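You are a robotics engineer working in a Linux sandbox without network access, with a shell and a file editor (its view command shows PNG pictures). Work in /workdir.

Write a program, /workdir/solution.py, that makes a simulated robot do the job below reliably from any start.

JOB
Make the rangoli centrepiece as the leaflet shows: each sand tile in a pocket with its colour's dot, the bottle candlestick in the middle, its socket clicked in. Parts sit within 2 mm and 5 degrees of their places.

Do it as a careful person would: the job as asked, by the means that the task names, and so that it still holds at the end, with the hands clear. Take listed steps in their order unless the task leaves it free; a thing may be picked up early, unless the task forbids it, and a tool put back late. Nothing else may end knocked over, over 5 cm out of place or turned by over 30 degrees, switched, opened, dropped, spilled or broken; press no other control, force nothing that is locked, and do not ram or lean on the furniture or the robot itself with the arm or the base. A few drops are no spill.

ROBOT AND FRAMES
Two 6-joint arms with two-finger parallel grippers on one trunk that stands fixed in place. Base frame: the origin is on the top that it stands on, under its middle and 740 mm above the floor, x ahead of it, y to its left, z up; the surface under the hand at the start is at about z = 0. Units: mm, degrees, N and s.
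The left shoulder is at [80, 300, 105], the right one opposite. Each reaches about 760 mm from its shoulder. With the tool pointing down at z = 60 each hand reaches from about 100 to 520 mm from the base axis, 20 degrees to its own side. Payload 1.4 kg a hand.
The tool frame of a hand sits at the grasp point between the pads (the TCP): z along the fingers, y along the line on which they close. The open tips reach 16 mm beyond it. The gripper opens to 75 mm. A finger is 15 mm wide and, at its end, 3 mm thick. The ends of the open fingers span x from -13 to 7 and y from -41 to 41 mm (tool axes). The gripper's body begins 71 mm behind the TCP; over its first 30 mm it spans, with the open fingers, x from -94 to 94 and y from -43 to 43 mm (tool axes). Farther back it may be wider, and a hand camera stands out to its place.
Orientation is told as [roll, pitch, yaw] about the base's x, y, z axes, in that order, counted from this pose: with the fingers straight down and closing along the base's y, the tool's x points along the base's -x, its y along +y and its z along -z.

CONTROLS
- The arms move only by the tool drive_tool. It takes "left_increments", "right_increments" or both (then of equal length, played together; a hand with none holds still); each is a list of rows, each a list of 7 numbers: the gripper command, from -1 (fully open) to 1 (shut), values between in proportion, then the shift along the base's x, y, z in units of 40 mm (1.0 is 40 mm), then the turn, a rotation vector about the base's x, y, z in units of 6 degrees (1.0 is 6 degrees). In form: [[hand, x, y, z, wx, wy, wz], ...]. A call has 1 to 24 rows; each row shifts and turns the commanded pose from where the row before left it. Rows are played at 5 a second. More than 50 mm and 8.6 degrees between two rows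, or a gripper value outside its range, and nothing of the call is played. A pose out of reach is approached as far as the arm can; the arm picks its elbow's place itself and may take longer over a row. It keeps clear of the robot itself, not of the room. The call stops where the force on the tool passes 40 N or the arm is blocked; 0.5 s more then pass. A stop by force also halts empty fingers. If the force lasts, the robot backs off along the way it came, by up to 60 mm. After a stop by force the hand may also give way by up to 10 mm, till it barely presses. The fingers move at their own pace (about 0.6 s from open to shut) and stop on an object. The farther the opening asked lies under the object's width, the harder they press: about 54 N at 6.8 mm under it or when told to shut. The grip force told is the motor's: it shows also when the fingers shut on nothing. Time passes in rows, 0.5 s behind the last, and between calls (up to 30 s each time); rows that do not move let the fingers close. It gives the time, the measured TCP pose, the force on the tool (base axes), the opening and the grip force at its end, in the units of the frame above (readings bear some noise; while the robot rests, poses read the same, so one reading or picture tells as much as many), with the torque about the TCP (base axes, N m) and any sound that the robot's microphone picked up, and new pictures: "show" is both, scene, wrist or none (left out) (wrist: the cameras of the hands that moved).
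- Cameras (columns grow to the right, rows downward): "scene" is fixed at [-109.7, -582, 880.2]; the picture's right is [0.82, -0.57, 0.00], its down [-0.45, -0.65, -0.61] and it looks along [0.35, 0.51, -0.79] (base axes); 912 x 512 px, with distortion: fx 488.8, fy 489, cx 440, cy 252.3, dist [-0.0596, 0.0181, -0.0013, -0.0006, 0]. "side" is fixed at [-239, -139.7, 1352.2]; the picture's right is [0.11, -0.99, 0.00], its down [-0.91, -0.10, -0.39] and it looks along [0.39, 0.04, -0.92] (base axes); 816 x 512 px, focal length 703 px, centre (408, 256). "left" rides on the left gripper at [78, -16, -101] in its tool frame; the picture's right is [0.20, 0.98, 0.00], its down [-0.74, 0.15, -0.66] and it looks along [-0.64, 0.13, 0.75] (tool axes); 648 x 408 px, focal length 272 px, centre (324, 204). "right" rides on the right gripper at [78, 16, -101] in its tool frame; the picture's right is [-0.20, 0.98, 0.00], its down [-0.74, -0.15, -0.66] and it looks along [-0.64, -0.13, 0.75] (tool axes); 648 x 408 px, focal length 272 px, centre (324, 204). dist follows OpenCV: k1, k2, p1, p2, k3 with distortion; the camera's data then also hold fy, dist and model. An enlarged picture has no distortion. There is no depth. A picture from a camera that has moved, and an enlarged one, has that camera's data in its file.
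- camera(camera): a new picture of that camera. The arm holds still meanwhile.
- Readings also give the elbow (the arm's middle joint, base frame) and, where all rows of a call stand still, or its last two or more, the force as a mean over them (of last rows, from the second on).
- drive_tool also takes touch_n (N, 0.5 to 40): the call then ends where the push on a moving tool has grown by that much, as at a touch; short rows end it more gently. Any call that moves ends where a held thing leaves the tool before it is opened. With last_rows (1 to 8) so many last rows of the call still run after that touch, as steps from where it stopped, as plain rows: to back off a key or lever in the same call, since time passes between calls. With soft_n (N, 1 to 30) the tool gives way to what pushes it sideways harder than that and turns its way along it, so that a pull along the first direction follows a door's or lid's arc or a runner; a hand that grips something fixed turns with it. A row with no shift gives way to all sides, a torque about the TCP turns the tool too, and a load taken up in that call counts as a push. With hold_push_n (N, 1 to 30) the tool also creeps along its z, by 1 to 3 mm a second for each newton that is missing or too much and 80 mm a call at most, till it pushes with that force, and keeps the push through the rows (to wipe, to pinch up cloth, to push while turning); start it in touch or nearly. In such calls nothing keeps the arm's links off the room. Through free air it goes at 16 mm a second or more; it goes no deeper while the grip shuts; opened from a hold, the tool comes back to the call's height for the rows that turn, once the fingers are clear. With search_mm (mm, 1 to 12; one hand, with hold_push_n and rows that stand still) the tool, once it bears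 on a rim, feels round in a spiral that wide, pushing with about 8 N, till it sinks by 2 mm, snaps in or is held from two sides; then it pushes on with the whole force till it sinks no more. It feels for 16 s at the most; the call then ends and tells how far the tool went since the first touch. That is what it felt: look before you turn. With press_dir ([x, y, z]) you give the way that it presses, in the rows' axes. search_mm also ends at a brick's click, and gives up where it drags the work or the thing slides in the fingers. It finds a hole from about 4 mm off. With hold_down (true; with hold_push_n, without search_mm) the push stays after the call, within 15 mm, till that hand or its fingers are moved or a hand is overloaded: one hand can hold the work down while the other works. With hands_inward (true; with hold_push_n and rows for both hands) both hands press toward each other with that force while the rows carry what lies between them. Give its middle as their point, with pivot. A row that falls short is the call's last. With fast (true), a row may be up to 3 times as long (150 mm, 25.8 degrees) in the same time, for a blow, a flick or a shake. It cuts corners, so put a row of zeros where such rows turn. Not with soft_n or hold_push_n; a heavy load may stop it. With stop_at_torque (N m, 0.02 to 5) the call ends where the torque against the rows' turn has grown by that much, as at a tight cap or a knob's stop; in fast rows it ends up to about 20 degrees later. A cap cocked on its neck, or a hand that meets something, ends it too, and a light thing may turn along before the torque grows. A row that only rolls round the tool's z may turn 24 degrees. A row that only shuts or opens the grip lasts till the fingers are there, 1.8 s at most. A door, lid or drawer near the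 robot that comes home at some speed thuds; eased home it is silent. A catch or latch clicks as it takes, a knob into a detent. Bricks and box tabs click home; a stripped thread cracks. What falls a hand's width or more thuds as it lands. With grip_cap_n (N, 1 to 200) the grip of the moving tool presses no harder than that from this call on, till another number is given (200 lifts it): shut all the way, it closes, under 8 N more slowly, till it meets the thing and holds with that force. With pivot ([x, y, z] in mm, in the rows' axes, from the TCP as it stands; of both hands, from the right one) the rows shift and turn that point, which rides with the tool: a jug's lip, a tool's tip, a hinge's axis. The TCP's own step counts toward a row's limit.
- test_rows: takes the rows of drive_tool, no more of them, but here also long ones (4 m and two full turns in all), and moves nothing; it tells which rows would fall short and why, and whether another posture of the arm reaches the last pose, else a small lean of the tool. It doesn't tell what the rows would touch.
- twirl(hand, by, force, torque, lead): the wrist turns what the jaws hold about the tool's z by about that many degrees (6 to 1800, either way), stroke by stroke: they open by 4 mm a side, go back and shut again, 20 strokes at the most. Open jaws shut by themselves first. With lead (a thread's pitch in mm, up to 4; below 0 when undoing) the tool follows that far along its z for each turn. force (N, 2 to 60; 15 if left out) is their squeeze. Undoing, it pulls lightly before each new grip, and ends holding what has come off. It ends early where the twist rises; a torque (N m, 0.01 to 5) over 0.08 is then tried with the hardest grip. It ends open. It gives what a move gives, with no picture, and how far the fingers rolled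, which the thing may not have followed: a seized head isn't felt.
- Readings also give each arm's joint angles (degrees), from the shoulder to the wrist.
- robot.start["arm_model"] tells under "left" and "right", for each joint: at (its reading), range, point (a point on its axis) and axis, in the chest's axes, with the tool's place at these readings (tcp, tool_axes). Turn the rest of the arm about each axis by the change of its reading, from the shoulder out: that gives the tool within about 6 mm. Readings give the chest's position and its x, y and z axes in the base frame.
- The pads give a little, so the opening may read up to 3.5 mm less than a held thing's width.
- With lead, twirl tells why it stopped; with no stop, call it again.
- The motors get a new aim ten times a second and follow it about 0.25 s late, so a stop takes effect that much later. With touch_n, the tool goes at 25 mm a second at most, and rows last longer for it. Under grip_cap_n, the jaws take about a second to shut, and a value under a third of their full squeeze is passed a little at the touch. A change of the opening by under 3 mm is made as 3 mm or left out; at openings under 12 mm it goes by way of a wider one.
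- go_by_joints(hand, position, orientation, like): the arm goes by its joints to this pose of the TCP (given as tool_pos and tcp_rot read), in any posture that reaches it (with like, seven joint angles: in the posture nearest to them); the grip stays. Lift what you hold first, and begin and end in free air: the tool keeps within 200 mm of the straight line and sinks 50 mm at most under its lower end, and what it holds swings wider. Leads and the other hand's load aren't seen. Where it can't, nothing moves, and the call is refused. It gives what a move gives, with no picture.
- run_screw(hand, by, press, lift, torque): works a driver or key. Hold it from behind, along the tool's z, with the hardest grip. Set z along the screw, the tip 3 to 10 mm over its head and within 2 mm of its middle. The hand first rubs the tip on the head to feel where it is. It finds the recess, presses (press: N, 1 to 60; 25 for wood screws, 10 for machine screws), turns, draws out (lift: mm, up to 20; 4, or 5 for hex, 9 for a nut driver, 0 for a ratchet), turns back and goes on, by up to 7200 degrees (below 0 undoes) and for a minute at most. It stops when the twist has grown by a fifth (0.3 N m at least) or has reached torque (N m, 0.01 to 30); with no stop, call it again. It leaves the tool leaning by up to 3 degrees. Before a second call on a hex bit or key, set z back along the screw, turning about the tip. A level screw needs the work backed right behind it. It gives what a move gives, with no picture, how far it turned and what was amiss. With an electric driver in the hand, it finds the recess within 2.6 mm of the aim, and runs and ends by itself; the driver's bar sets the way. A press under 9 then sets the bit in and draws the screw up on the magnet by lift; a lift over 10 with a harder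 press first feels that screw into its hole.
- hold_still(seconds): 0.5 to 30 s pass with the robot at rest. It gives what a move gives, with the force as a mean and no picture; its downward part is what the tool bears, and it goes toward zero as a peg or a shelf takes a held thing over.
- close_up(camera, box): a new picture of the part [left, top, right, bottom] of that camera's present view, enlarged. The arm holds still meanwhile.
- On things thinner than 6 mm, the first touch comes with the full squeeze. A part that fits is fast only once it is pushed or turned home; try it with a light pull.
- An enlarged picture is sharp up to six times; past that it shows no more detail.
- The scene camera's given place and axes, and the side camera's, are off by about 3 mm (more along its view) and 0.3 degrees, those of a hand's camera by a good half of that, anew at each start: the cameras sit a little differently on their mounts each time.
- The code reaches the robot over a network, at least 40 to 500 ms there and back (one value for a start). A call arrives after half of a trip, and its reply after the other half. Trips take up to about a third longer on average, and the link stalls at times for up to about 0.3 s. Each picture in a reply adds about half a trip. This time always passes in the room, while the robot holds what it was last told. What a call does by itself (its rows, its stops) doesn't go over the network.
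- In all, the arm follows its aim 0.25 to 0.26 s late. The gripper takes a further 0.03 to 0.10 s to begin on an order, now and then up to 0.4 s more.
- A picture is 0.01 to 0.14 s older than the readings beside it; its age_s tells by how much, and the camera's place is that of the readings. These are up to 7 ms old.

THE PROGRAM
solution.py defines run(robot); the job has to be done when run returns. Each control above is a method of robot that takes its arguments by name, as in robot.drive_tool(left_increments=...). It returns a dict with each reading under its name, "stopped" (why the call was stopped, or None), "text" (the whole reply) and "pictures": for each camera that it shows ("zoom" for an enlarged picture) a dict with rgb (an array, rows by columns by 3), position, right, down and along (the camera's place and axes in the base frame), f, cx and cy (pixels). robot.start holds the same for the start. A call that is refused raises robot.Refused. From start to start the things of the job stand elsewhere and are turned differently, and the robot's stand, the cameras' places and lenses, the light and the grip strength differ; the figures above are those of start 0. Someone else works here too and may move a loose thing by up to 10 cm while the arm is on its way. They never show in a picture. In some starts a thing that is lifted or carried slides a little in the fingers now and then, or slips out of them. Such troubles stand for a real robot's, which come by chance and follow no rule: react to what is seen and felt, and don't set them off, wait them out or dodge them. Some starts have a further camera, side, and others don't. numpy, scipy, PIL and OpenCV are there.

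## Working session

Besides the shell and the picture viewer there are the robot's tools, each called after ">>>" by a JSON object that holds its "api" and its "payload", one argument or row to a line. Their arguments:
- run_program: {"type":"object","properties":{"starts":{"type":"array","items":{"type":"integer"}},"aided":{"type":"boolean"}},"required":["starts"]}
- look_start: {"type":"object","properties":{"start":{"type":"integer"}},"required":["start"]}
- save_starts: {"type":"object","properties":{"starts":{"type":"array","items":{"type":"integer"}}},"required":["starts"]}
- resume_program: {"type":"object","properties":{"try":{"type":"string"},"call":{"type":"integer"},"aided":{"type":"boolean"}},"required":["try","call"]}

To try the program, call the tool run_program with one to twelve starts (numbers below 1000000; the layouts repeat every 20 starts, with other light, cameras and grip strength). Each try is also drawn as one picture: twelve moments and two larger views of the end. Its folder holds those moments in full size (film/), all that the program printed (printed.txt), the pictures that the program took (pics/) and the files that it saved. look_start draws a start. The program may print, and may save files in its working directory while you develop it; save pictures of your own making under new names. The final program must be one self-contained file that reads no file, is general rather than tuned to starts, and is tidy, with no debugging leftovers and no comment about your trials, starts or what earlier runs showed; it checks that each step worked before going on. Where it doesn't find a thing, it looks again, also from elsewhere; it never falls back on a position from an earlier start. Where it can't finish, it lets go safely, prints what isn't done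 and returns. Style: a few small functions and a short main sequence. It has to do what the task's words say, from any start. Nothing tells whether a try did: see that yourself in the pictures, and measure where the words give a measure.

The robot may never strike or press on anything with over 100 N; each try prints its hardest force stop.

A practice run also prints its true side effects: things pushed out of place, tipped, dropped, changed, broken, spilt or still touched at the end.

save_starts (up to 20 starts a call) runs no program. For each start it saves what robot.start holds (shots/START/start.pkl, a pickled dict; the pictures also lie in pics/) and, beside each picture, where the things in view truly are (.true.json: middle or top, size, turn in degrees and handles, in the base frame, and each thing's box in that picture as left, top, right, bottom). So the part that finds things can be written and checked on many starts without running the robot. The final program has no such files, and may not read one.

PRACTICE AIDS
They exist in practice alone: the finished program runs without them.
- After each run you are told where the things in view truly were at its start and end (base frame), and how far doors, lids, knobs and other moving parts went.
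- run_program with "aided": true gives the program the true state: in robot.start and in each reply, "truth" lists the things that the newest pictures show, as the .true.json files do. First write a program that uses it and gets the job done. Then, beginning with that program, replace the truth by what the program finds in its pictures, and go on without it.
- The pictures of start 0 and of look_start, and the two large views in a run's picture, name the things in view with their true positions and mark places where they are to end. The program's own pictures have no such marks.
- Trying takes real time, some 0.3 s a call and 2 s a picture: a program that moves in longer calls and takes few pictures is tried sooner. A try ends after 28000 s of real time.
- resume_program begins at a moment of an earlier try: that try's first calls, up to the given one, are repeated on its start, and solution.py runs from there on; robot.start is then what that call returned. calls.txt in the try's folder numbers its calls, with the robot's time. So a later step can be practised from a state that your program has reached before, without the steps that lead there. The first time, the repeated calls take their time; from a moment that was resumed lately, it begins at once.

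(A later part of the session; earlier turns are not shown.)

```bash
cd /workdir; ls; ls dev; wc -l dev/p*.py; cat solution.py; cat dev/off.py; cat /tmp/mem.txt | tail -5
```

```text
dev
k0.py
mont.py
pics
runs
shots
solution.py
start0
summ.py
v
__pycache__
c1.py
c2.py
cal005.pkl
cal005b.pkl
exp1.py
io_.py
kin.py
m1.py
m2.py
m3.py
m4.py
m5.py
m6.py
m7.py
m8.py
main.py
off.py
opt_survey.py
p1_geom.py
p2_vis.py
p3_parts.py
p4_find.py
p5_arm.py
p6_plan.py
p7_job.py
p9_dev.py
refine.py
surv.pkl
t1.py
t2.py
t3.py
t4.py
t5.py
views.pkl
vis.py
  123 dev/p1_geom.py
  149 dev/p2_vis.py
  150 dev/p3_parts.py
  185 dev/p4_find.py
  137 dev/p5_arm.py
   47 dev/p6_plan.py
  332 dev/p7_job.py
   11 dev/p9_dev.py
 1134 total
import os,sys
os.environ['OMP_NUM_THREADS']=os.environ['OPENBLAS_NUM_THREADS']='1'
sys.path.insert(0,'/workdir/dev')
import main,time,pickle
from kin import Rec
def run(robot):
    main.REC[0]=robot=Rec(robot)
    bench=main.Bench(robot)
    bench.explore()
    bench.search()
    print([(p.kind,main.F(p.T[:3,3],0)) for p in bench.parts],[p.kind for p in bench.places],time.process_time())
    for a in bench.arms: a.robot=None
    for p in bench.parts: p.view=None
    pickle.dump(bench,open('bench.pkl','wb'))
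"""offline helpers"""
import os,glob,json,numpy as np
os.environ['OMP_NUM_THREADS']='1'
from io_ import load,pic
from PIL import Image
np.set_printoptions(precision=2,suppress=True,linewidth=200)
_src=''.join(open(f).read() for f in sorted(glob.glob('/workdir/dev/p[0-9]_*.py')))
open('/workdir/dev/main.py','w').write(_src)
from main import *
import main
def fake_arms(L):
    A={}
    for h in('left','right'):
        r=L[0]['r'];rx,ry,rz=r[h+'_tcp_rot']
        T=pose(*r[h+'_tool_pos'],rz=rz)@pose(ry=ry)@pose(rx=rx)@FINGERS_DOWN
        A[h]=SimpleNamespace(hand=h,width=75,play=0,errors=ERROR_MEAN.copy(),mount=inv(T)@camera_pose(pic(L[0]['pics'][h])),gain=np.ones(3))
    return A
def views_of(L,A):
    V={}
    for e in L[1:]:
        for h in A:
            if h+'_width' in e['r']: A[h].width=e['r'][h+'_width']
        for c,f in e['pics'].items():
            h=e['kw'].get('camera') if c=='zoom' else c
            if h in A: V[e['n']]=View(A[h],pic(f))
    return V
def truth(s):
    seen={}
    for f in glob.glob(f'/workdir/shots/{s%20}/pics/*.true.json'):
        for t in json.load(open(f))['things']: seen[(t['name'],tuple(t['centre']))]=t
    return list(seen.values())
def save(ims,cols,name='a'):
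    h=max(i.shape[0] for i in ims);w=max(i.shape[1] for i in ims);W=np.zeros((h*((len(ims)+cols-1)//cols),w*cols,3),np.uint8)
    for k,i in enumerate(ims): W[(k//cols)*h:(k//cols)*h+i.shape[0],(k%cols)*w:(k%cols)*w+i.shape[1]]=i
    Image.fromarray(W).save(f'/workdir/v/{name}.png')
def cal_run(name,ns=None):
    L=load(name);A=fake_arms(L);V=views_of(L,A);S=None;sg=[]
    for n,v in V.items():
        if v.f>300 or (ns and n not in ns): continue
        s=see_slate([v],S)
        if s is not None:
            S=s if S is None else S;sg.append((v,inv(v.T)@s))
    S=calibrate(list(A.values()),sg,S)
    for v in V.values(): v.update()
    return L,A,V,S,sg
def overlay(view,items,k=1.0,fingers=False):
    im=cv2.resize(view.rgb,None,fx=k,fy=k,interpolation=cv2.INTER_CUBIC)
    for shape,T in items:
        eye=view.T[:3,3];P,_=shape.edges(T,eye)
        P=P[~hidden(P,eye,blockers(view,items))]
        for p in (view.pixels(P)+.5)*k-.5:
            if abs(p).max()<5000: cv2.circle(im,tuple(np.round(p*16).astype(int)),20,(0,255,255),-1,cv2.LINE_AA,4)
    if fingers:
        for t in blockers(view,[]): cv2.polylines(im,[np.round((view.pixels(t)+.5)*k).astype(np.int32)],True,(255,0,255),1)
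    return im
271 3713
263 3721
259 3724
249 3735
242 3742
```

```bash
cd /workdir/dev; cat p1_geom.py p2_vis.py
```

```text
"""Build the rangoli centrepiece: tiles into their pockets, then the bottle candlestick.

The slate's printed dots calibrate both arms and their hand cameras. Every part is found by colour,
measured by its edges before the grasp and again in the fingers, and checked once it is let go.
Units are mm, degrees and N; poses are 4 x 4 matrices.
"""
from functools import cache, cached_property
from itertools import product
from types import SimpleNamespace

import cv2
import numpy as np
from numpy.linalg import inv, norm
from scipy.optimize import least_squares
from scipy.spatial import ConvexHull, cKDTree

cv2.setNumThreads(1)


class Trouble(Exception):
    """A step did not work."""


# ---------------------------------------------------------------- poses

def sin(angle):
    return np.sin(np.radians(angle))


def cos(angle):
    return np.cos(np.radians(angle))


def bearing(x, y):
    return np.degrees(np.arctan2(y, x))


def pose(x=0, y=0, z=0, rx=0, ry=0, rz=0):
    """A shift and a rotation vector."""
    T = np.eye(4)
    T[:3, :3] = cv2.Rodrigues(np.radians([rx, ry, rz], dtype=float))[0]
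    T[:3, 3] = x, y, z
    return T


def between(A, B):
    """The shift and the rotation vector from A to B, in the axes that both are given in."""
    R = B[:3, :3] @ A[:3, :3].T
    axis = np.array([R[2, 1] - R[1, 2], R[0, 2] - R[2, 0], R[1, 0] - R[0, 1]]) / 2
    return np.r_[B[:3, 3] - A[:3, 3], axis * bearing((np.trace(R) - 1) / 2, norm(axis)) / (norm(axis) + 1e-12)]


def moved(T, step):
    """T shifted and turned about its own origin; undoes between()."""
    out = pose(0, 0, 0, *step[3:]) @ T
    out[:3, 3] = T[:3, 3] + step[:3]
    return out


def apply(T, points):
    return np.asarray(points, float) @ T[:3, :3].T + T[:3, 3]


def heading(T):
    return bearing(T[0, 0], T[1, 0])


def tilt(T):
    return bearing(T[2, 2], norm(T[:2, 2]))


# ---------------------------------------------------------------- the arms

SIDE = {"left": -1, "right": 1}
UPPER_ARM, FOREARM, FOREARM_BEND, WRIST, WRIST_TO_TCP = 264.05, 252.25, 13.77, 74.0, np.array([44.0, 0, 166.3])
JOINT_LOW, JOINT_HIGH = np.array([-145, -86, 4, -87.5, -86, -117]), np.array([145, 116, 173, 87.5, 86, 117])
FINGERS_DOWN = pose(ry=180)
# Mean and spread of an arm's errors: base place and tilt, joint zeros, sag, camera mount, play of the first joint.
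ERROR_MEAN = np.array([0] * 11 + [0.45, 0.9, 1.1, 1.5] + [0] * 6 + [0.11])
ERROR_SPREAD = np.array([5] * 3 + [1] * 2 + [2] * 6 + [0.3, 0.5, 0.4, 0.8] + [2] * 3 + [0.2] * 3 + [0.05])


def arm_base(hand):
    return np.array([60, -300 * SIDE[hand], 105])


def links(hand, q):
    """Poses of the elbow, the wrist and the tool for six joint angles."""
    elbow = pose(*arm_base(hand), rz=q[0]) @ pose(20, ry=q[1]) @ pose(z=UPPER_ARM, ry=q[2] - FOREARM_BEND)
    wrist = elbow @ pose(z=FOREARM, ry=q[3] + FOREARM_BEND)
    return elbow, wrist, wrist @ pose(z=WRIST, rx=q[4]) @ pose(rz=q[5]) @ pose(*WRIST_TO_TCP)


def joints(hand, T):
    """Joint angles for a tool pose; out of reach they break the elbow's limit."""
    x, y, z = apply(T, -WRIST_TO_TCP) - arm_base(hand)
    swing = bearing(x, y)
    R = pose(rz=-swing) @ T
    pitch = bearing(R[2, 2], R[0, 2]) % 360
    out, up = np.hypot(x, y) - 20 - WRIST * sin(pitch), z - WRIST * cos(pitch)
    fold = (out ** 2 + up ** 2 - UPPER_ARM ** 2 - FOREARM ** 2) / (2 * UPPER_ARM * FOREARM)
    fold = np.degrees(np.arccos(np.clip(fold, -1, 1))) if fold < 0.98 else -30
    shoulder = bearing(up, out) - bearing(UPPER_ARM + FOREARM * cos(fold), FOREARM * sin(fold))
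    elbow = fold + FOREARM_BEND
    return np.array([swing, shoulder, elbow, pitch - shoulder - elbow,
                     -np.degrees(np.arcsin(R[1, 2])), bearing(R[1, 1], R[1, 0])])


def leeway(q):
    """Degrees left to the nearest joint limit."""
    return min((q - JOINT_LOW).min(), (JOINT_HIGH - q).min())


def true_tool(hand, errors, q, play=0):
    """Where the tool really is when the motors read q."""
    elbow = UPPER_ARM * sin(q[1])
    forearm = FOREARM * sin(q[1] + q[2] - FOREARM_BEND)
    grip = (WRIST + 56 * cos(q[4])) * sin(q[1:4].sum()) + 9 * cos(q[5]) * cos(q[1:4].sum())
    load = np.array([(3.5 * elbow + 2.2 * forearm + grip) / 1000, (2.2 * forearm + grip) / 1000, grip / 200,
                     0.28 * sin(q[4]) * cos(q[1:4].sum())])
    T = links(hand, q + errors[5:11] + np.r_[errors[21] * play, errors[11:15] * load, 0])[2]
    return pose(*arm_base(hand)) @ pose(*errors[:5]) @ pose(*-arm_base(hand)) @ T


# ---------------------------------------------------------------- pictures

class View:
    """A hand camera's picture; its pose follows the arm's calibration."""

    def __init__(self, arm, picture):
        self.arm, self.rgb, self.width, self.play = arm, picture["rgb"], arm.width, arm.play
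        self.f, self.centre = picture["f"], np.array([picture["cx"], picture["cy"]]) - 0.5
        self.q = joints(arm.hand, camera_pose(picture) @ inv(arm.mount))
        self.update()

    def update(self):
        self.tool = true_tool(self.arm.hand, self.arm.errors, self.q, self.play)
        self.T = self.tool @ self.arm.mount @ pose(*self.arm.errors[15:21])

    @cached_property
    def colours(self):
        return colour_bits(self)

    def mask(self, colour):
        return self.colours >> list(COLOURS).index(colour) & 1

    def pixels(self, points):
        P = apply(inv(self.T), points)
        return P[..., :2] / np.maximum(P[..., 2:], 1) * self.f + self.centre

    def scale(self, points):
        """Pixels per mm at these points."""
        return self.f / np.maximum(apply(inv(self.T), points)[..., 2], 1)

    def ground(self, pixels, z):
        ray = np.insert((pixels - self.centre) / self.f, 2, 1, axis=-1) @ self.T[:3, :3].T
        return self.T[:3, 3] + ray * (z - self.T[2, 3]) / np.minimum(ray[..., 2:], -0.05)

    def contains(self, pixels, border=0):
        return ((pixels >= border) & (pixels <= np.array(self.rgb.shape[1::-1]) - 1 - border)).all(-1)


def camera_pose(picture):
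    T = np.eye(4)
    T[:3] = np.transpose([picture[key] for key in ("right", "down", "along", "position")])
    return T


def sample(image, pixels):
    flat = np.clip(pixels, -9, 9999).reshape(len(pixels), -1, 2).astype(np.float32)
    return cv2.remap(image, flat, None, cv2.INTER_LINEAR).reshape(pixels.shape[:-1] + image.shape[2:])


# ---------------------------------------------------------------- the slate (its frame is on its top face)

SLATE_TOP, SLATE_RADIUS, POCKET_DEPTH = 20, 124, 6
DOTS = np.array([(r * cos(a + turn), r * sin(a + turn), z, size) for turn in range(0, 360, 60) for r, a, z, size in [
    (74, 0, -6.1, 6.5), (95, 30, -6.1, 6.5), (40, 30, 0, 1.5), (48, 30, 0, 2.1), (58, 30, 0, 2.9), (113, 0, 0, 3.4),
    (115, 8, 0, 2.5), (115, -8, 0, 2.5), (117, 15, 0, 1.7), (117, -15, 0, 1.7)]])


def bright_dots(view):
    """Middle and radius, in pixels, of each small bright ellipse."""
    grey = cv2.GaussianBlur(view.rgb.max(2).astype(np.float32), (0, 0), 0.6)
    grey -= cv2.morphologyEx(grey, cv2.MORPH_OPEN, np.ones((int(view.f / 7),) * 2, np.uint8))
    found = []
    for level in (45, 85):
        _, labels, boxes, _ = cv2.connectedComponentsWithStats((grey > level).astype(np.uint8), connectivity=4)
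        for label, (x, y, w, h, area) in enumerate(boxes):
            if 3 < area and w * h < 2.5 * area and max(w, h) < view.f / 6 and view.contains(
                    np.array([[x, y], [x + w, y + h]]), 2).all():
                crop = np.s_[y - 1:y + h + 1, x - 1:x + w + 1]
                own = (labels[crop] == label).astype(np.uint8)
                weight = np.clip((grey[crop] / np.percentile(grey[crop][own > 0], 80) - 0.25) / 0.55, 0, 1)
                m = cv2.moments((weight * cv2.dilate(own, None)).astype(np.float32))
                dot = x - 1 + m["m10"] / m["m00"], y - 1 + m["m01"] / m["m00"], np.sqrt(m["m00"] / np.pi)
                is_ellipse = m["m00"] ** 2 > 10.5 * np.sqrt(max(m["mu20"] * m["mu02"] - m["mu11"] ** 2, 0))
                if is_ellipse and all(np.hypot(dot[0] - u, dot[1] - v) > 2 for u, v, _ in found):
                    found.append(dot)
    return np.reshape(found, (-1, 3))


def dot_radius(view, points, size):
    """Pixels that a level dot's radius comes to."""
    ray = view.T[:3, 3] - points
    return size * view.scale(points) ** 1.5 * np.sqrt(np.abs(ray[:, 2]) / view.f)


def slate_guesses(view, dots):
    """Likely slate poses, by a vote of the dots."""
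    points = view.ground(dots[:, :2], SLATE_TOP)
    size = dots[:, 2] / dot_radius(view, points, 1)
    i, j = np.nonzero((np.abs(np.log(size[:, None] / DOTS[:, 3])) < 0.4) & (norm(points, axis=1) < 800)[:, None])
    votes = []
    for turn, scale in product(range(0, 60, 2) if len(i) else (), (0.9, 1, 1.1)):
        middles = points[i, :2] - scale * apply(pose(rz=turn), DOTS[j, :3])[:, :2]
        count = cKDTree(middles).query_ball_point(middles, 4, return_length=True)
        votes.append((count.max(), *middles[count.argmax()], turn, scale))
    eye = view.T[:3, 3]
    return [pose(*eye + ([x, y, SLATE_TOP] - eye) / scale, rz=turn) for _, x, y, turn, scale in sorted(votes)[:-5:-1]]


def match_slate(views, dots, S, reaches):
    """Refine the slate's pose on ever nearer dots; gives the number of dots matched and the pose."""
    start = S
    for reach in reaches:
        pairs = []
        for view, seen in zip(views, dots):
            points = apply(S, DOTS[:, :3])
            gap, k = cKDTree(seen[:, :2]).query(view.pixels(points))
            ratio = seen[k, 2] / (dot_radius(view, points, DOTS[:, 3]) + 0.3)
            good = (gap < reach * view.scale(points) + 0.4) & (ratio > 0.6) & (ratio < 1.5)
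            pairs.append((view, DOTS[good, :3], seen[k[good], :2]))
        count = sum(len(model) for _, model, _ in pairs)
        if count < 6:
            return 0, start
        S = moved(start, least_squares(lambda x: np.concatenate(
            [(view.pixels(apply(moved(start, x), model)) - seen).ravel() for view, model, seen in pairs]
            + [x * 0.03]), between(start, S), loss="cauchy", f_scale=0.3 * max(1, reach), xtol=1e-3).x)
    return count, S


def see_slate(views, expected=None):
    """The slate's pose as these pictures (all from one place) show it, or None."""
    dots = [np.vstack([bright_dots(view), [-99, -99, 1]]) for view in views]
    count, S = (0, None) if expected is None else match_slate(views, dots, expected, (3, 2, 1, 0.5, 0.4))
    if count < 12:
        fits = [match_slate(views, dots, guess, (5, 4, 3, 2, 1, 0.5)) for guess in slate_guesses(views[0], dots[0])]
        count, S = max([(count + 2, S)] * (count > 0) + [fit for fit in fits if fit[0] > 13] + [(0, None)],
                       key=lambda fit: fit[0])
    if count < 10 or tilt(S) > 12:
        return None
    return S if expected is None else S @ pose(rz=60 * round((heading(expected) - heading(S)) / 60))


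def calibrate(arms, sightings, S):
    """Fit the arms' errors and the slate's place to the sightings (view, slate in camera); gives the slate's pose."""
    def misfit(x):
        for arm, errors in zip(arms, x[3:].reshape(len(arms), -1)):
            arm.errors = ERROR_MEAN + ERROR_SPREAD * errors
        slate, out = pose(x[0], x[1], SLATE_TOP, rz=x[2]), [x[3:]]
        for view, seen in sightings:
            view.update()
            out.append(between(slate, view.T @ seen) / [0.5, 0.5, 0.5, 0.12, 0.12, 0.12] * 200 / max(200, seen[2, 3]))
        return np.concatenate(out)

    x = np.r_[S[:2, 3], heading(S), np.ravel([(arm.errors - ERROR_MEAN) / ERROR_SPREAD for arm in arms])]
    x = least_squares(misfit, x, max_nfev=8, ftol=1e-2, method="trf", x_scale="jac").x
    x = least_squares(misfit, x, loss="soft_l1", f_scale=2, max_nfev=8, ftol=1e-2, x_scale="jac").x
    misfit(x)
    return pose(x[0], x[1], SLATE_TOP, rz=x[2])
```

```bash
cd /workdir/dev; cat p3_parts.py p4_find.py
```

```text
# ---------------------------------------------------------------- shapes

class Shape:
    """An outline swept along a profile of (scale, height, colour from there on), from the foot up the outside."""

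    def __init__(self, outline, profile):
        self.outline, self.colours = np.array(outline, float), np.array([step[2] for step in profile[:-1]])
        scale, z = np.array([step[:2] for step in profile], float).T
        V = self.corners = np.array([np.insert(self.outline * s, 2, h, axis=1) for s, h in zip(scale, z)])
        W = self.next = np.roll(V, -1, axis=1)
        self.normals = np.cross(W[1:] - V[:-1], V[1:] - W[:-1])
        self.triangles = np.concatenate([np.stack(t, 2).reshape(-1, 3, 3) for t in (
            (V[:-1], W[:-1], W[1:]), (V[:-1], W[1:], V[1:]))])
        bend = np.diff(bearing(np.diff(scale), np.diff(z)))
        self.drawn = (cos(bend) < 0.8) | (self.colours[1:] != self.colours[:-1])
        self.height, self.skin = z.max(), np.vstack([V, (V + W) / 2])[:, ::1 + len(outline) // 12].reshape(-1, 3)

    def facing(self, T, eye):
        return ((apply(inv(T), eye) - self.corners[:-1]) * self.normals).sum(2) > 0

    def patch(self, T, eye, colour):
        """Corners of the faces of this colour that face the eye."""
        faces = self.facing(T, eye) & (self.colours == colour)[:, None]
        return apply(T, np.vstack([V[rings][faces] for V in (self.corners, self.next) for rings in np.s_[:-1, 1:]]))

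    def edges(self, T, eye):
        """Points and directions along the creases and outlines that face the eye."""
        V, W, front = apply(T, self.corners), apply(T, self.next), self.facing(T, eye)
        around = (front[1:] != front[:-1]) | (front[1:] & self.drawn[:, None])
        upward = front != np.roll(front, 1, axis=1)
        a, b = np.vstack([V[1:-1][around], V[:-1][upward]]), np.vstack([W[1:-1][around], V[1:][upward]])
        counts = np.round(norm(b - a, axis=1) / 1.5).astype(int)
        share = np.concatenate([(np.arange(n) + 0.5) / max(n, 1) for n in counts])
        a, along = np.repeat(a, counts, 0), np.repeat(b - a, counts, 0)
        return a + share[:, None] * along, along / norm(along, axis=1, keepdims=True)


CIRCLE = [(cos(a), sin(a)) for a in range(0, 360, 10)]
PETAL = [(-27.7, 0), (-8, -12), (6, -15), (17, -11.3), (27.9, 0), (17, 11.3), (6, 15), (-8, 12)]
DIAMOND = [(-19.8, 0), (0, -12), (19.8, 0), (0, 12)]
TILES = {"yellow petal": PETAL, "red petal": PETAL, "white diamond": DIAMOND, "blue diamond": DIAMOND}
SHAPES = {kind: Shape(outline, [(0, 0, ""), (0.9, 0, ""), (1, 1.5, "wood"), (1, 9, kind.split()[0]),
                                (1, 18, kind.split()[0]), (0, 18, "")]) for kind, outline in TILES.items()}
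SHAPES.update({name: Shape(CIRCLE, profile) for name, profile in {
    "bottle": [(0, 0, ""), (23, 0, ""), (26.3, 4, ""), (26.9, 12, "blue"), (26.9, 30, "white"), (26.9, 36, "red"),
               (26.9, 58, "white"), (26.9, 64, "yellow"), (26.9, 86, ""), (24, 99, ""), (19.7, 105.5, ""),
               (14.3, 110.5, ""), (12.8, 115, ""), (13.2, 122, "blue"), (13, 136, ""), (12.1, 137.5, ""),
               (13.5, 144, ""), (12.6, 150, ""), (9.5, 150, ""), (9.5, 125, "")],
    "ring": [(15, 0, ""), (23, 0, "orange"), (23, 12, "orange"), (15, 12, ""), (15, 0, ""), (23, 0, "")],
    "socket": [(0, 0, ""), (7.5, 0, ""), (8.7, 3, ""), (8.7, 14, "brass"), (17, 14, "brass"), (17, 17, "brass"),
               (13, 17, "brass"), (13, 37.6, "brass"), (10.4, 37.6, ""), (10.4, 18, ""), (0, 18, "")],
    "dish": [(13.8, 0, ""), (27.3, 0, "white"), (27.3, 11, "white"), (26, 11, "white"), (26, 3, "white"),
             (13.8, 3, "white"), (13.8, 0, ""), (27.3, 0, "")],
    "candle": [(0, 0, ""), (10, 0, "cream"), (10, 75, "cream"), (0, 75, "")]}.items()})


def hand_blocks(hand, width):
    """The hand as blocks, each between two rectangles (x from, x to, y from, y to, z) in the tool's axes."""
    levels = [(-5, 3, 16), (-18, 7, 0), (-48, 19, -32), (-88, 32, -50)]
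    fingers = [[(x, 7, side * width / 2, side * (width / 2 + thick), z) for x, thick, z in pair]
               for side in (-1, 1) for pair in zip(levels, levels[1:])]
    half, y = max(48, width / 2 + 32), 16 * SIDE[hand]
    boxes = [(-94, 7, -half, half, -57, -85), (-94, -15, -30, 30, -85, -170), (62, 94, y - 22, y + 22, -86, -135)]
    return fingers + [[(*box[:4], z) for z in box[4:]] for box in boxes]


def block_points(block, spacing):
    counts = 2 + (np.abs([block[1][1] - block[1][0], block[1][3] - block[1][2], block[1][4] - block[0][4]]) // spacing)
    return np.array([(x, y, z) for x0, x1, y0, y1, z in np.linspace(*block, int(counts[2]))
                     for x in np.linspace(x0, x1, int(counts[0])) for y in np.linspace(y0, y1, int(counts[1]))])


@cache
def hand_points(hand, width):
    return np.vstack([block_points(block, 12) for block in hand_blocks(hand, width)])


@cache
def finger_triangles(hand, width):
    blocks = [block_points(block, 999) for block in hand_blocks(hand, width)[:7]]
    return np.concatenate([corners[ConvexHull(corners).simplices] for corners in blocks])


def blockers(view, solids):
    """Triangles of the camera's own fingers and of the solids (shape, pose)."""
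    fingers = apply(view.tool, finger_triangles(view.arm.hand, round(view.width - 0.5)))
    return np.concatenate([fingers] + [apply(T, shape.triangles) for shape, T in solids])


def hidden(points, eye, triangles):
    """Which points the triangles hide from the eye."""
    triangles = (triangles - eye)[np.abs(np.linalg.det(triangles - eye)) > 1]
    a, b, c = ((points - eye).astype(np.float32) @ m.T for m in inv(triangles).astype(np.float32).transpose(2, 0, 1))
    return ((a > 0) & (b > 0) & (c > 0) & (a + b + c > 1 + 1 / norm(points - eye, axis=1, keepdims=True))).any(1)


# ---------------------------------------------------------------- measuring a part by its edges

def edge_clues(view, shape, T, reach, others):
    """For each visible edge point: how a step of the pose moves it, and where (mm) and how clearly edges cross it."""
    eye = view.T[:3, 3]
    points, along = shape.edges(T, eye)
    keep = view.contains(view.pixels(points), 4)
    keep[keep] = ~hidden(points[keep], eye, blockers(view, [(shape, T), *others]))
    if keep.sum() < 3:
        return np.zeros((0, 6)), np.zeros((0, 4)), np.zeros((0, 4)), np.zeros((0, 1))
    points, along = points[keep], along[keep]
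    pixels, scale = view.pixels(points), view.scale(points)[:, None]
    along = view.pixels(points + along) - pixels
    across = along[:, ::-1] * [1, -1] / (norm(along, axis=1, keepdims=True) + 1e-9)
    own = apply(inv(T), points)
    slopes = np.transpose([((view.pixels(apply(moved(T, step), own)) - pixels) * across).sum(1)
                           for step in np.eye(6) / 10]) * 10 / scale
    grain = max(0.12, 0.6 / scale.mean())
    offsets = np.arange(-reach - 4 * grain, reach + 4 * grain, grain)
    image = cv2.GaussianBlur(view.rgb.astype(np.float32), (0, 0), grain * scale.mean())
    strip = sum(sample(image, (pixels + k * along)[:, None] + (across * scale)[:, None] * offsets[:, None])
                for k in np.linspace(-1.2, 1.2, 7)) / 7
    contrast = norm(strip[:, 2:] - strip[:, :-2], axis=2) / np.sqrt(strip[:, 1:-1].mean(2) + 20)
    left, mid, right = contrast[:, :-2], contrast[:, 1:-1], contrast[:, 2:]
    places = offsets[2:-2] + grain * np.clip((right - left) / (4 * mid - 2 * left - 2 * right + 1e-9), -0.5, 0.5)
    strength = np.where((mid >= left) & (mid > right), np.minimum(mid, 4) ** 2, 0)
    strength *= mid / cv2.dilate(mid, np.ones((1, 7)))
    best = np.argsort(-strength + np.abs(places) / 10, axis=1)[:, :4]
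    return slopes, np.take_along_axis(places, best, 1), np.take_along_axis(strength, best, 1), grain + 0 * scale


def fit_edges(views, shape, T, spread, reach=3, others=()):
    """The pose near T (within about spread) that fits the edges best, and the share of its edges that were found."""
    start, stiffness = T, 1 / np.square(spread)
    for reach, tries in ((reach, 60), (1.5, 12), (1.2, 1)):
        slopes, places, strength, grain = map(np.concatenate, zip(
            *[edge_clues(view, shape, T, reach, others) for view in views]))
        if len(slopes) < 12:
            return start, 0
        steps = np.random.default_rng(0).normal(size=(tries, 6)) * np.minimum(spread, reach) * np.linspace(
            0, 0.7, tries)[:, None]
        for blur in np.geomspace(reach / 4, 0.12, 10):
            variance = blur ** 2 + grain ** 2
            weight = strength * np.exp(-0.5 * (places - (steps @ slopes.T)[..., None]) ** 2 / variance)
            support = weight.sum(2)
            weight /= (support[..., None] + 1) * variance
            H = slopes.T * weight.sum(2)[:, None] @ slopes + np.diag(stiffness)
            g = (weight * places).sum(2) @ slopes + stiffness * between(T, start)
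            steps = np.linalg.solve(H, g[..., None])[..., 0]
        best = np.argmax(np.log1p(support).sum(1) - (steps - between(T, start)) ** 2 @ stiffness)
        T = moved(T, steps[best])
    return T, (support[best] > 1.5).mean()


# ---------------------------------------------------------------- finding parts by their colours

TABLE_GREEN = np.array([160, 185, 157])
# Greenness and warmth, each from and to, and the least brightness, with the table's green as the standard.
COLOURS = {"green": (0.14, 0.5, -0.2, 0.25, 60), "white": (-0.13, 0.12, -0.12, 0.2, 165),
           "cream": (-0.12, 0.2, 0.13, 0.5, 125), "red": (-1.1, -0.45, 0.45, 1, 70), "blue": (-1, -0.2, -1, -0.45, 50),
           "yellow": (0.22, 1, 0.45, 1, 90), "orange": (-0.42, 0.15, 0.35, 1, 70), "brass": (-0.25, 0.8, 0.58, 1, 30)}
KEY_COLOUR = {"bottle": "red", "ring": "orange", "socket": "brass", "dish": "white", "candle": "cream",
              **{kind: kind.split()[0] for kind in TILES}}


def tints(rgb):
    r, g, b = np.moveaxis(rgb, -1, 0)
    brightness = np.maximum(np.maximum(r, g), b) + 1
    return (2 * g - r - b) / brightness, (r - b) / brightness, brightness


def colour_bits(view):
    """For each pixel, one bit for each colour that it may have."""
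    rgb = cv2.GaussianBlur(view.rgb.astype(np.float32), (0, 0), 0.7)
    green, warm, bright = tints(rgb)
    table = (green > 0.15) & (warm < 0.35) & (warm < green) & (bright > 90)
    if table.sum() > 1000:
        view.arm.gain = TABLE_GREEN / np.median(rgb[table], axis=0)
    green, warm, bright = tints(rgb * view.arm.gain.astype(np.float32))
    return np.packbits([(green > a) & (green < b) & (warm > c) & (warm < d) & (bright > least)
                        for a, b, c, d, least in COLOURS.values()], axis=0, bitorder="little")[0]


def outline_of(pixels):
    """The convex outline of the pixels, its area and its middle."""
    hull = cv2.convexHull(np.float32(pixels))
    m = cv2.moments(hull)
    return hull, m["m00"], np.array([m["m10"], m["m01"]]) / (m["m00"] + 1e-9)


def blobs(view, mask):
    contours = cv2.findContours(cv2.morphologyEx(mask, cv2.MORPH_OPEN, np.ones((3, 3))), cv2.RETR_EXTERNAL,
                                cv2.CHAIN_APPROX_SIMPLE)[0]
    return [outline_of(np.vstack([c[:, 0] + nudge for nudge in product((-0.4, 0.4), repeat=2)])) for c in contours]


def lay_on_blob(view, kind, T, blob):
    """Slide a part, resting as T, under a blob; gives how well their outlines agree and the pose."""
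    hull, area, middle = blob
    T, shape = T.copy(), SHAPES[kind]
    height = T[2, 3] + T[2, 2] * shape.height / 2
    T[:2, 3] = view.ground(middle, height)[:2] - T[:2, 2] * shape.height / 2
    for _ in range(3):
        points = shape.patch(T, view.T[:3, 3], KEY_COLOUR[kind])
        model, size, centre = outline_of(view.pixels(points)) if len(points) else (None, 0, None)
        if not 0.4 < size / area < 2.5:
            return 0, T
        T[:3, 3] += view.ground(middle, height) - view.ground(centre, height)
    shared = cv2.intersectConvexConvex(hull, model + np.float32(middle - centre))[0]
    return shared / (area + size - shared), T


def rest_poses(kind):
    return [pose(rz=turn) for turn in range(0, {"petal": 360, "diamond": 180}.get(kind.split()[-1], 1), 12)]


def colour_share(view, kind, T, others=()):
    """The share of the part's coloured faces that show their colour, or None where too little of it is in sight."""
    shape, eye = SHAPES[kind], view.T[:3, 3]
    faces = shape.facing(T, eye) & np.isin(shape.colours, list(COLOURS))[:, None]
    points = apply(T, (shape.corners[:-1] + shape.corners[1:] + shape.next[:-1] + shape.next[1:])[faces] / 4)
    weight = np.abs(((eye - points) * (shape.normals[faces] @ T[:3, :3].T)).sum(1))
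    pixels = view.pixels(points)
    clear = view.contains(pixels, 3) & ~hidden(points, eye, blockers(view, [(shape, T), *others]))
    if weight[clear].sum() <= 0.5 * weight.sum():
        return None
    x, y = pixels[clear].round().astype(int).T
    bits = [list(COLOURS).index(colour) for colour in shape.colours[faces.nonzero()[0]][clear]]
    return np.average(view.colours[y, x] >> bits & 1, weights=weight[clear])


def find_parts(view, floor):
    """The parts that a picture seems to show, each with a score up to 1."""
    found = []
    for kind, shape in SHAPES.items():
        for blob in blobs(view, view.mask(KEY_COLOUR[kind])):
            place = view.ground(blob[2], shape.height / 3)
            if not 80 < blob[1] / view.scale(place) ** 2 < 4000 or floor(place) is None:
                continue
            fits = [lay_on_blob(view, kind, pose(z=floor(place)) @ rest, blob) for rest in rest_poses(kind)]
            agreement, T = max(fits, key=lambda fit: fit[0])
            if agreement > 0.5:
                T, share = fit_edges([view], shape, T, [3, 3, 2, 1, 1, 5], 4)
                score = share * np.sqrt(agreement * (colour_share(view, kind, T) or 0))
                found.append(SimpleNamespace(kind=kind, T=T, score=score, view=view, spot=blob[2], place=None))
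    return found


def explains(part, sight):
    """Whether what was sighted is just this part again."""
    corners = apply(part.T, SHAPES[part.kind].corners.reshape(-1, 3))
    inside = cv2.pointPolygonTest(outline_of(sight.view.pixels(corners))[0], tuple(sight.spot), True)
    apart = norm((middle_of(part) - middle_of(sight))[:2])
    return apart < 22 or (inside > -2 and sight.score < 0.85)


def middle_of(part):
    return apply(part.T, [0, 0, SHAPES[part.kind].height / 2])


# ---------------------------------------------------------------- a map of heights over the table

CELL, MAP_CORNER, MAP_SIZE = 2, np.array([-200, -800]), np.array([480, 800])
MAP_POINTS = np.insert(np.moveaxis(np.indices(MAP_SIZE), 0, -1) * CELL + MAP_CORNER, 2, 0, axis=-1).astype(np.float32)
# Length and width of each tray, and its holder rings. The tall side with the label is the far one.
TRAYS = [(290, 252, []), (242, 216, [(-6, -1), (59, -59)])]
TRAY_FLOOR, TRAY_RIM, TRAY_WALL = 6, 12, 42


def cells(points):
    return tuple(np.clip(((points[..., :2] - MAP_CORNER) / CELL + 0.5).astype(int), 0, MAP_SIZE - 1).T)


def height_map(solids):
    """Each solid is some points; it fills their outline up to the highest of them."""
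    heights = np.zeros(MAP_SIZE, np.float32)
    for points in sorted(solids, key=lambda points: points[:, 2].max()):
        outline = cv2.convexHull(np.column_stack(cells(points)[::-1]).astype(np.int32))
        cv2.fillConvexPoly(heights, outline, float(points[:, 2].max()))
    return heights


def disc(x, y, z, radius):
    return np.insert(np.array(CIRCLE) * radius + [x, y], 2, z, axis=1)


def slab(x0, x1, y0, y1, z):
    return np.array([(x, y, z) for x in (x0, x1) for y in (y0, y1)])


def ever_seen(views, colour):
    """The cells where some picture shows this colour on the table."""
    seen = np.zeros(MAP_SIZE, np.uint8)
    for view in views:
        seen |= sample(cv2.erode(view.mask(colour), None), view.pixels(MAP_POINTS))
    return seen


def find_tray(green, length, width):
    """The place of a rectangle of this size with the table's green all round it."""
    best = []
    for turn in range(-30, 31, 2):
        x, y, _ = apply(pose(rz=-turn), MAP_POINTS[:221, :221] - MAP_POINTS[110, 110]).T
        outside = np.maximum(np.abs(x) - length / 2, np.abs(y) - width / 2).T
        fit = cv2.filter2D(green.astype(np.float32), -1, np.sign(outside) * (np.abs(outside) < 10))
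        best.append((fit.max(), *MAP_POINTS.reshape(-1, 3)[fit.argmax()], turn))
    return pose(*max(best)[1:4], rz=max(best)[4])


def furniture(views):
    """Heights of the trays, the leaning leaflet and the robot's own feet, and the cells seen as bare table."""
    green = ever_seen(views, "green")
    solids = [disc(0, 0, 600, 65)] + [solid for y in (-300, 300) for solid in (
        disc(60, y, 150, 58), slab(20, 100, y - 105, y + 105, 12))]
    for length, width, holders in TRAYS:
        x, y, T = length / 2, width / 2, find_tray(green, length, width)
        solids += [apply(T, solid) for solid in [
            slab(-x, x, -y, y, TRAY_FLOOR), slab(x - 5, x, -y, y, TRAY_WALL), slab(-x, 5 - x, -y, y, TRAY_RIM),
            slab(-x, x, -y, 5 - y, TRAY_RIM), slab(-x, x, y - 5, y, TRAY_RIM), *[disc(*at, 18, 14) for at in holders]]]
    heights = height_map(solids)
    paper = cv2.morphologyEx(ever_seen(views, "white") & ~green & (heights == 0) & (MAP_POINTS[..., 0] > 400),
                             cv2.MORPH_OPEN, np.ones((15, 35)))
    return np.maximum(heights, np.minimum(np.maximum.accumulate(paper).cumsum(0) * CELL * 2.1, 300)), green


class Room:
    """The heights with three ever wider margins round them."""

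    def __init__(self, heights):
        self.layers = [cv2.dilate(heights.astype(np.float32), cv2.getStructuringElement(cv2.MORPH_ELLIPSE, (n, n))) + up
                       for n, up in ((3, 0.5), (9, 7), (17, 15))]

    def crowding(self, points):
        """How many of the points strike something, and a price for coming near."""
        at = cells(points)
        hits, near, close_by = ((points[:, 2] < layer[at]).sum() for layer in self.layers)
        return hits, 3 * np.sqrt(hits) + np.sqrt(near) + 0.3 * np.sqrt(close_by)
```

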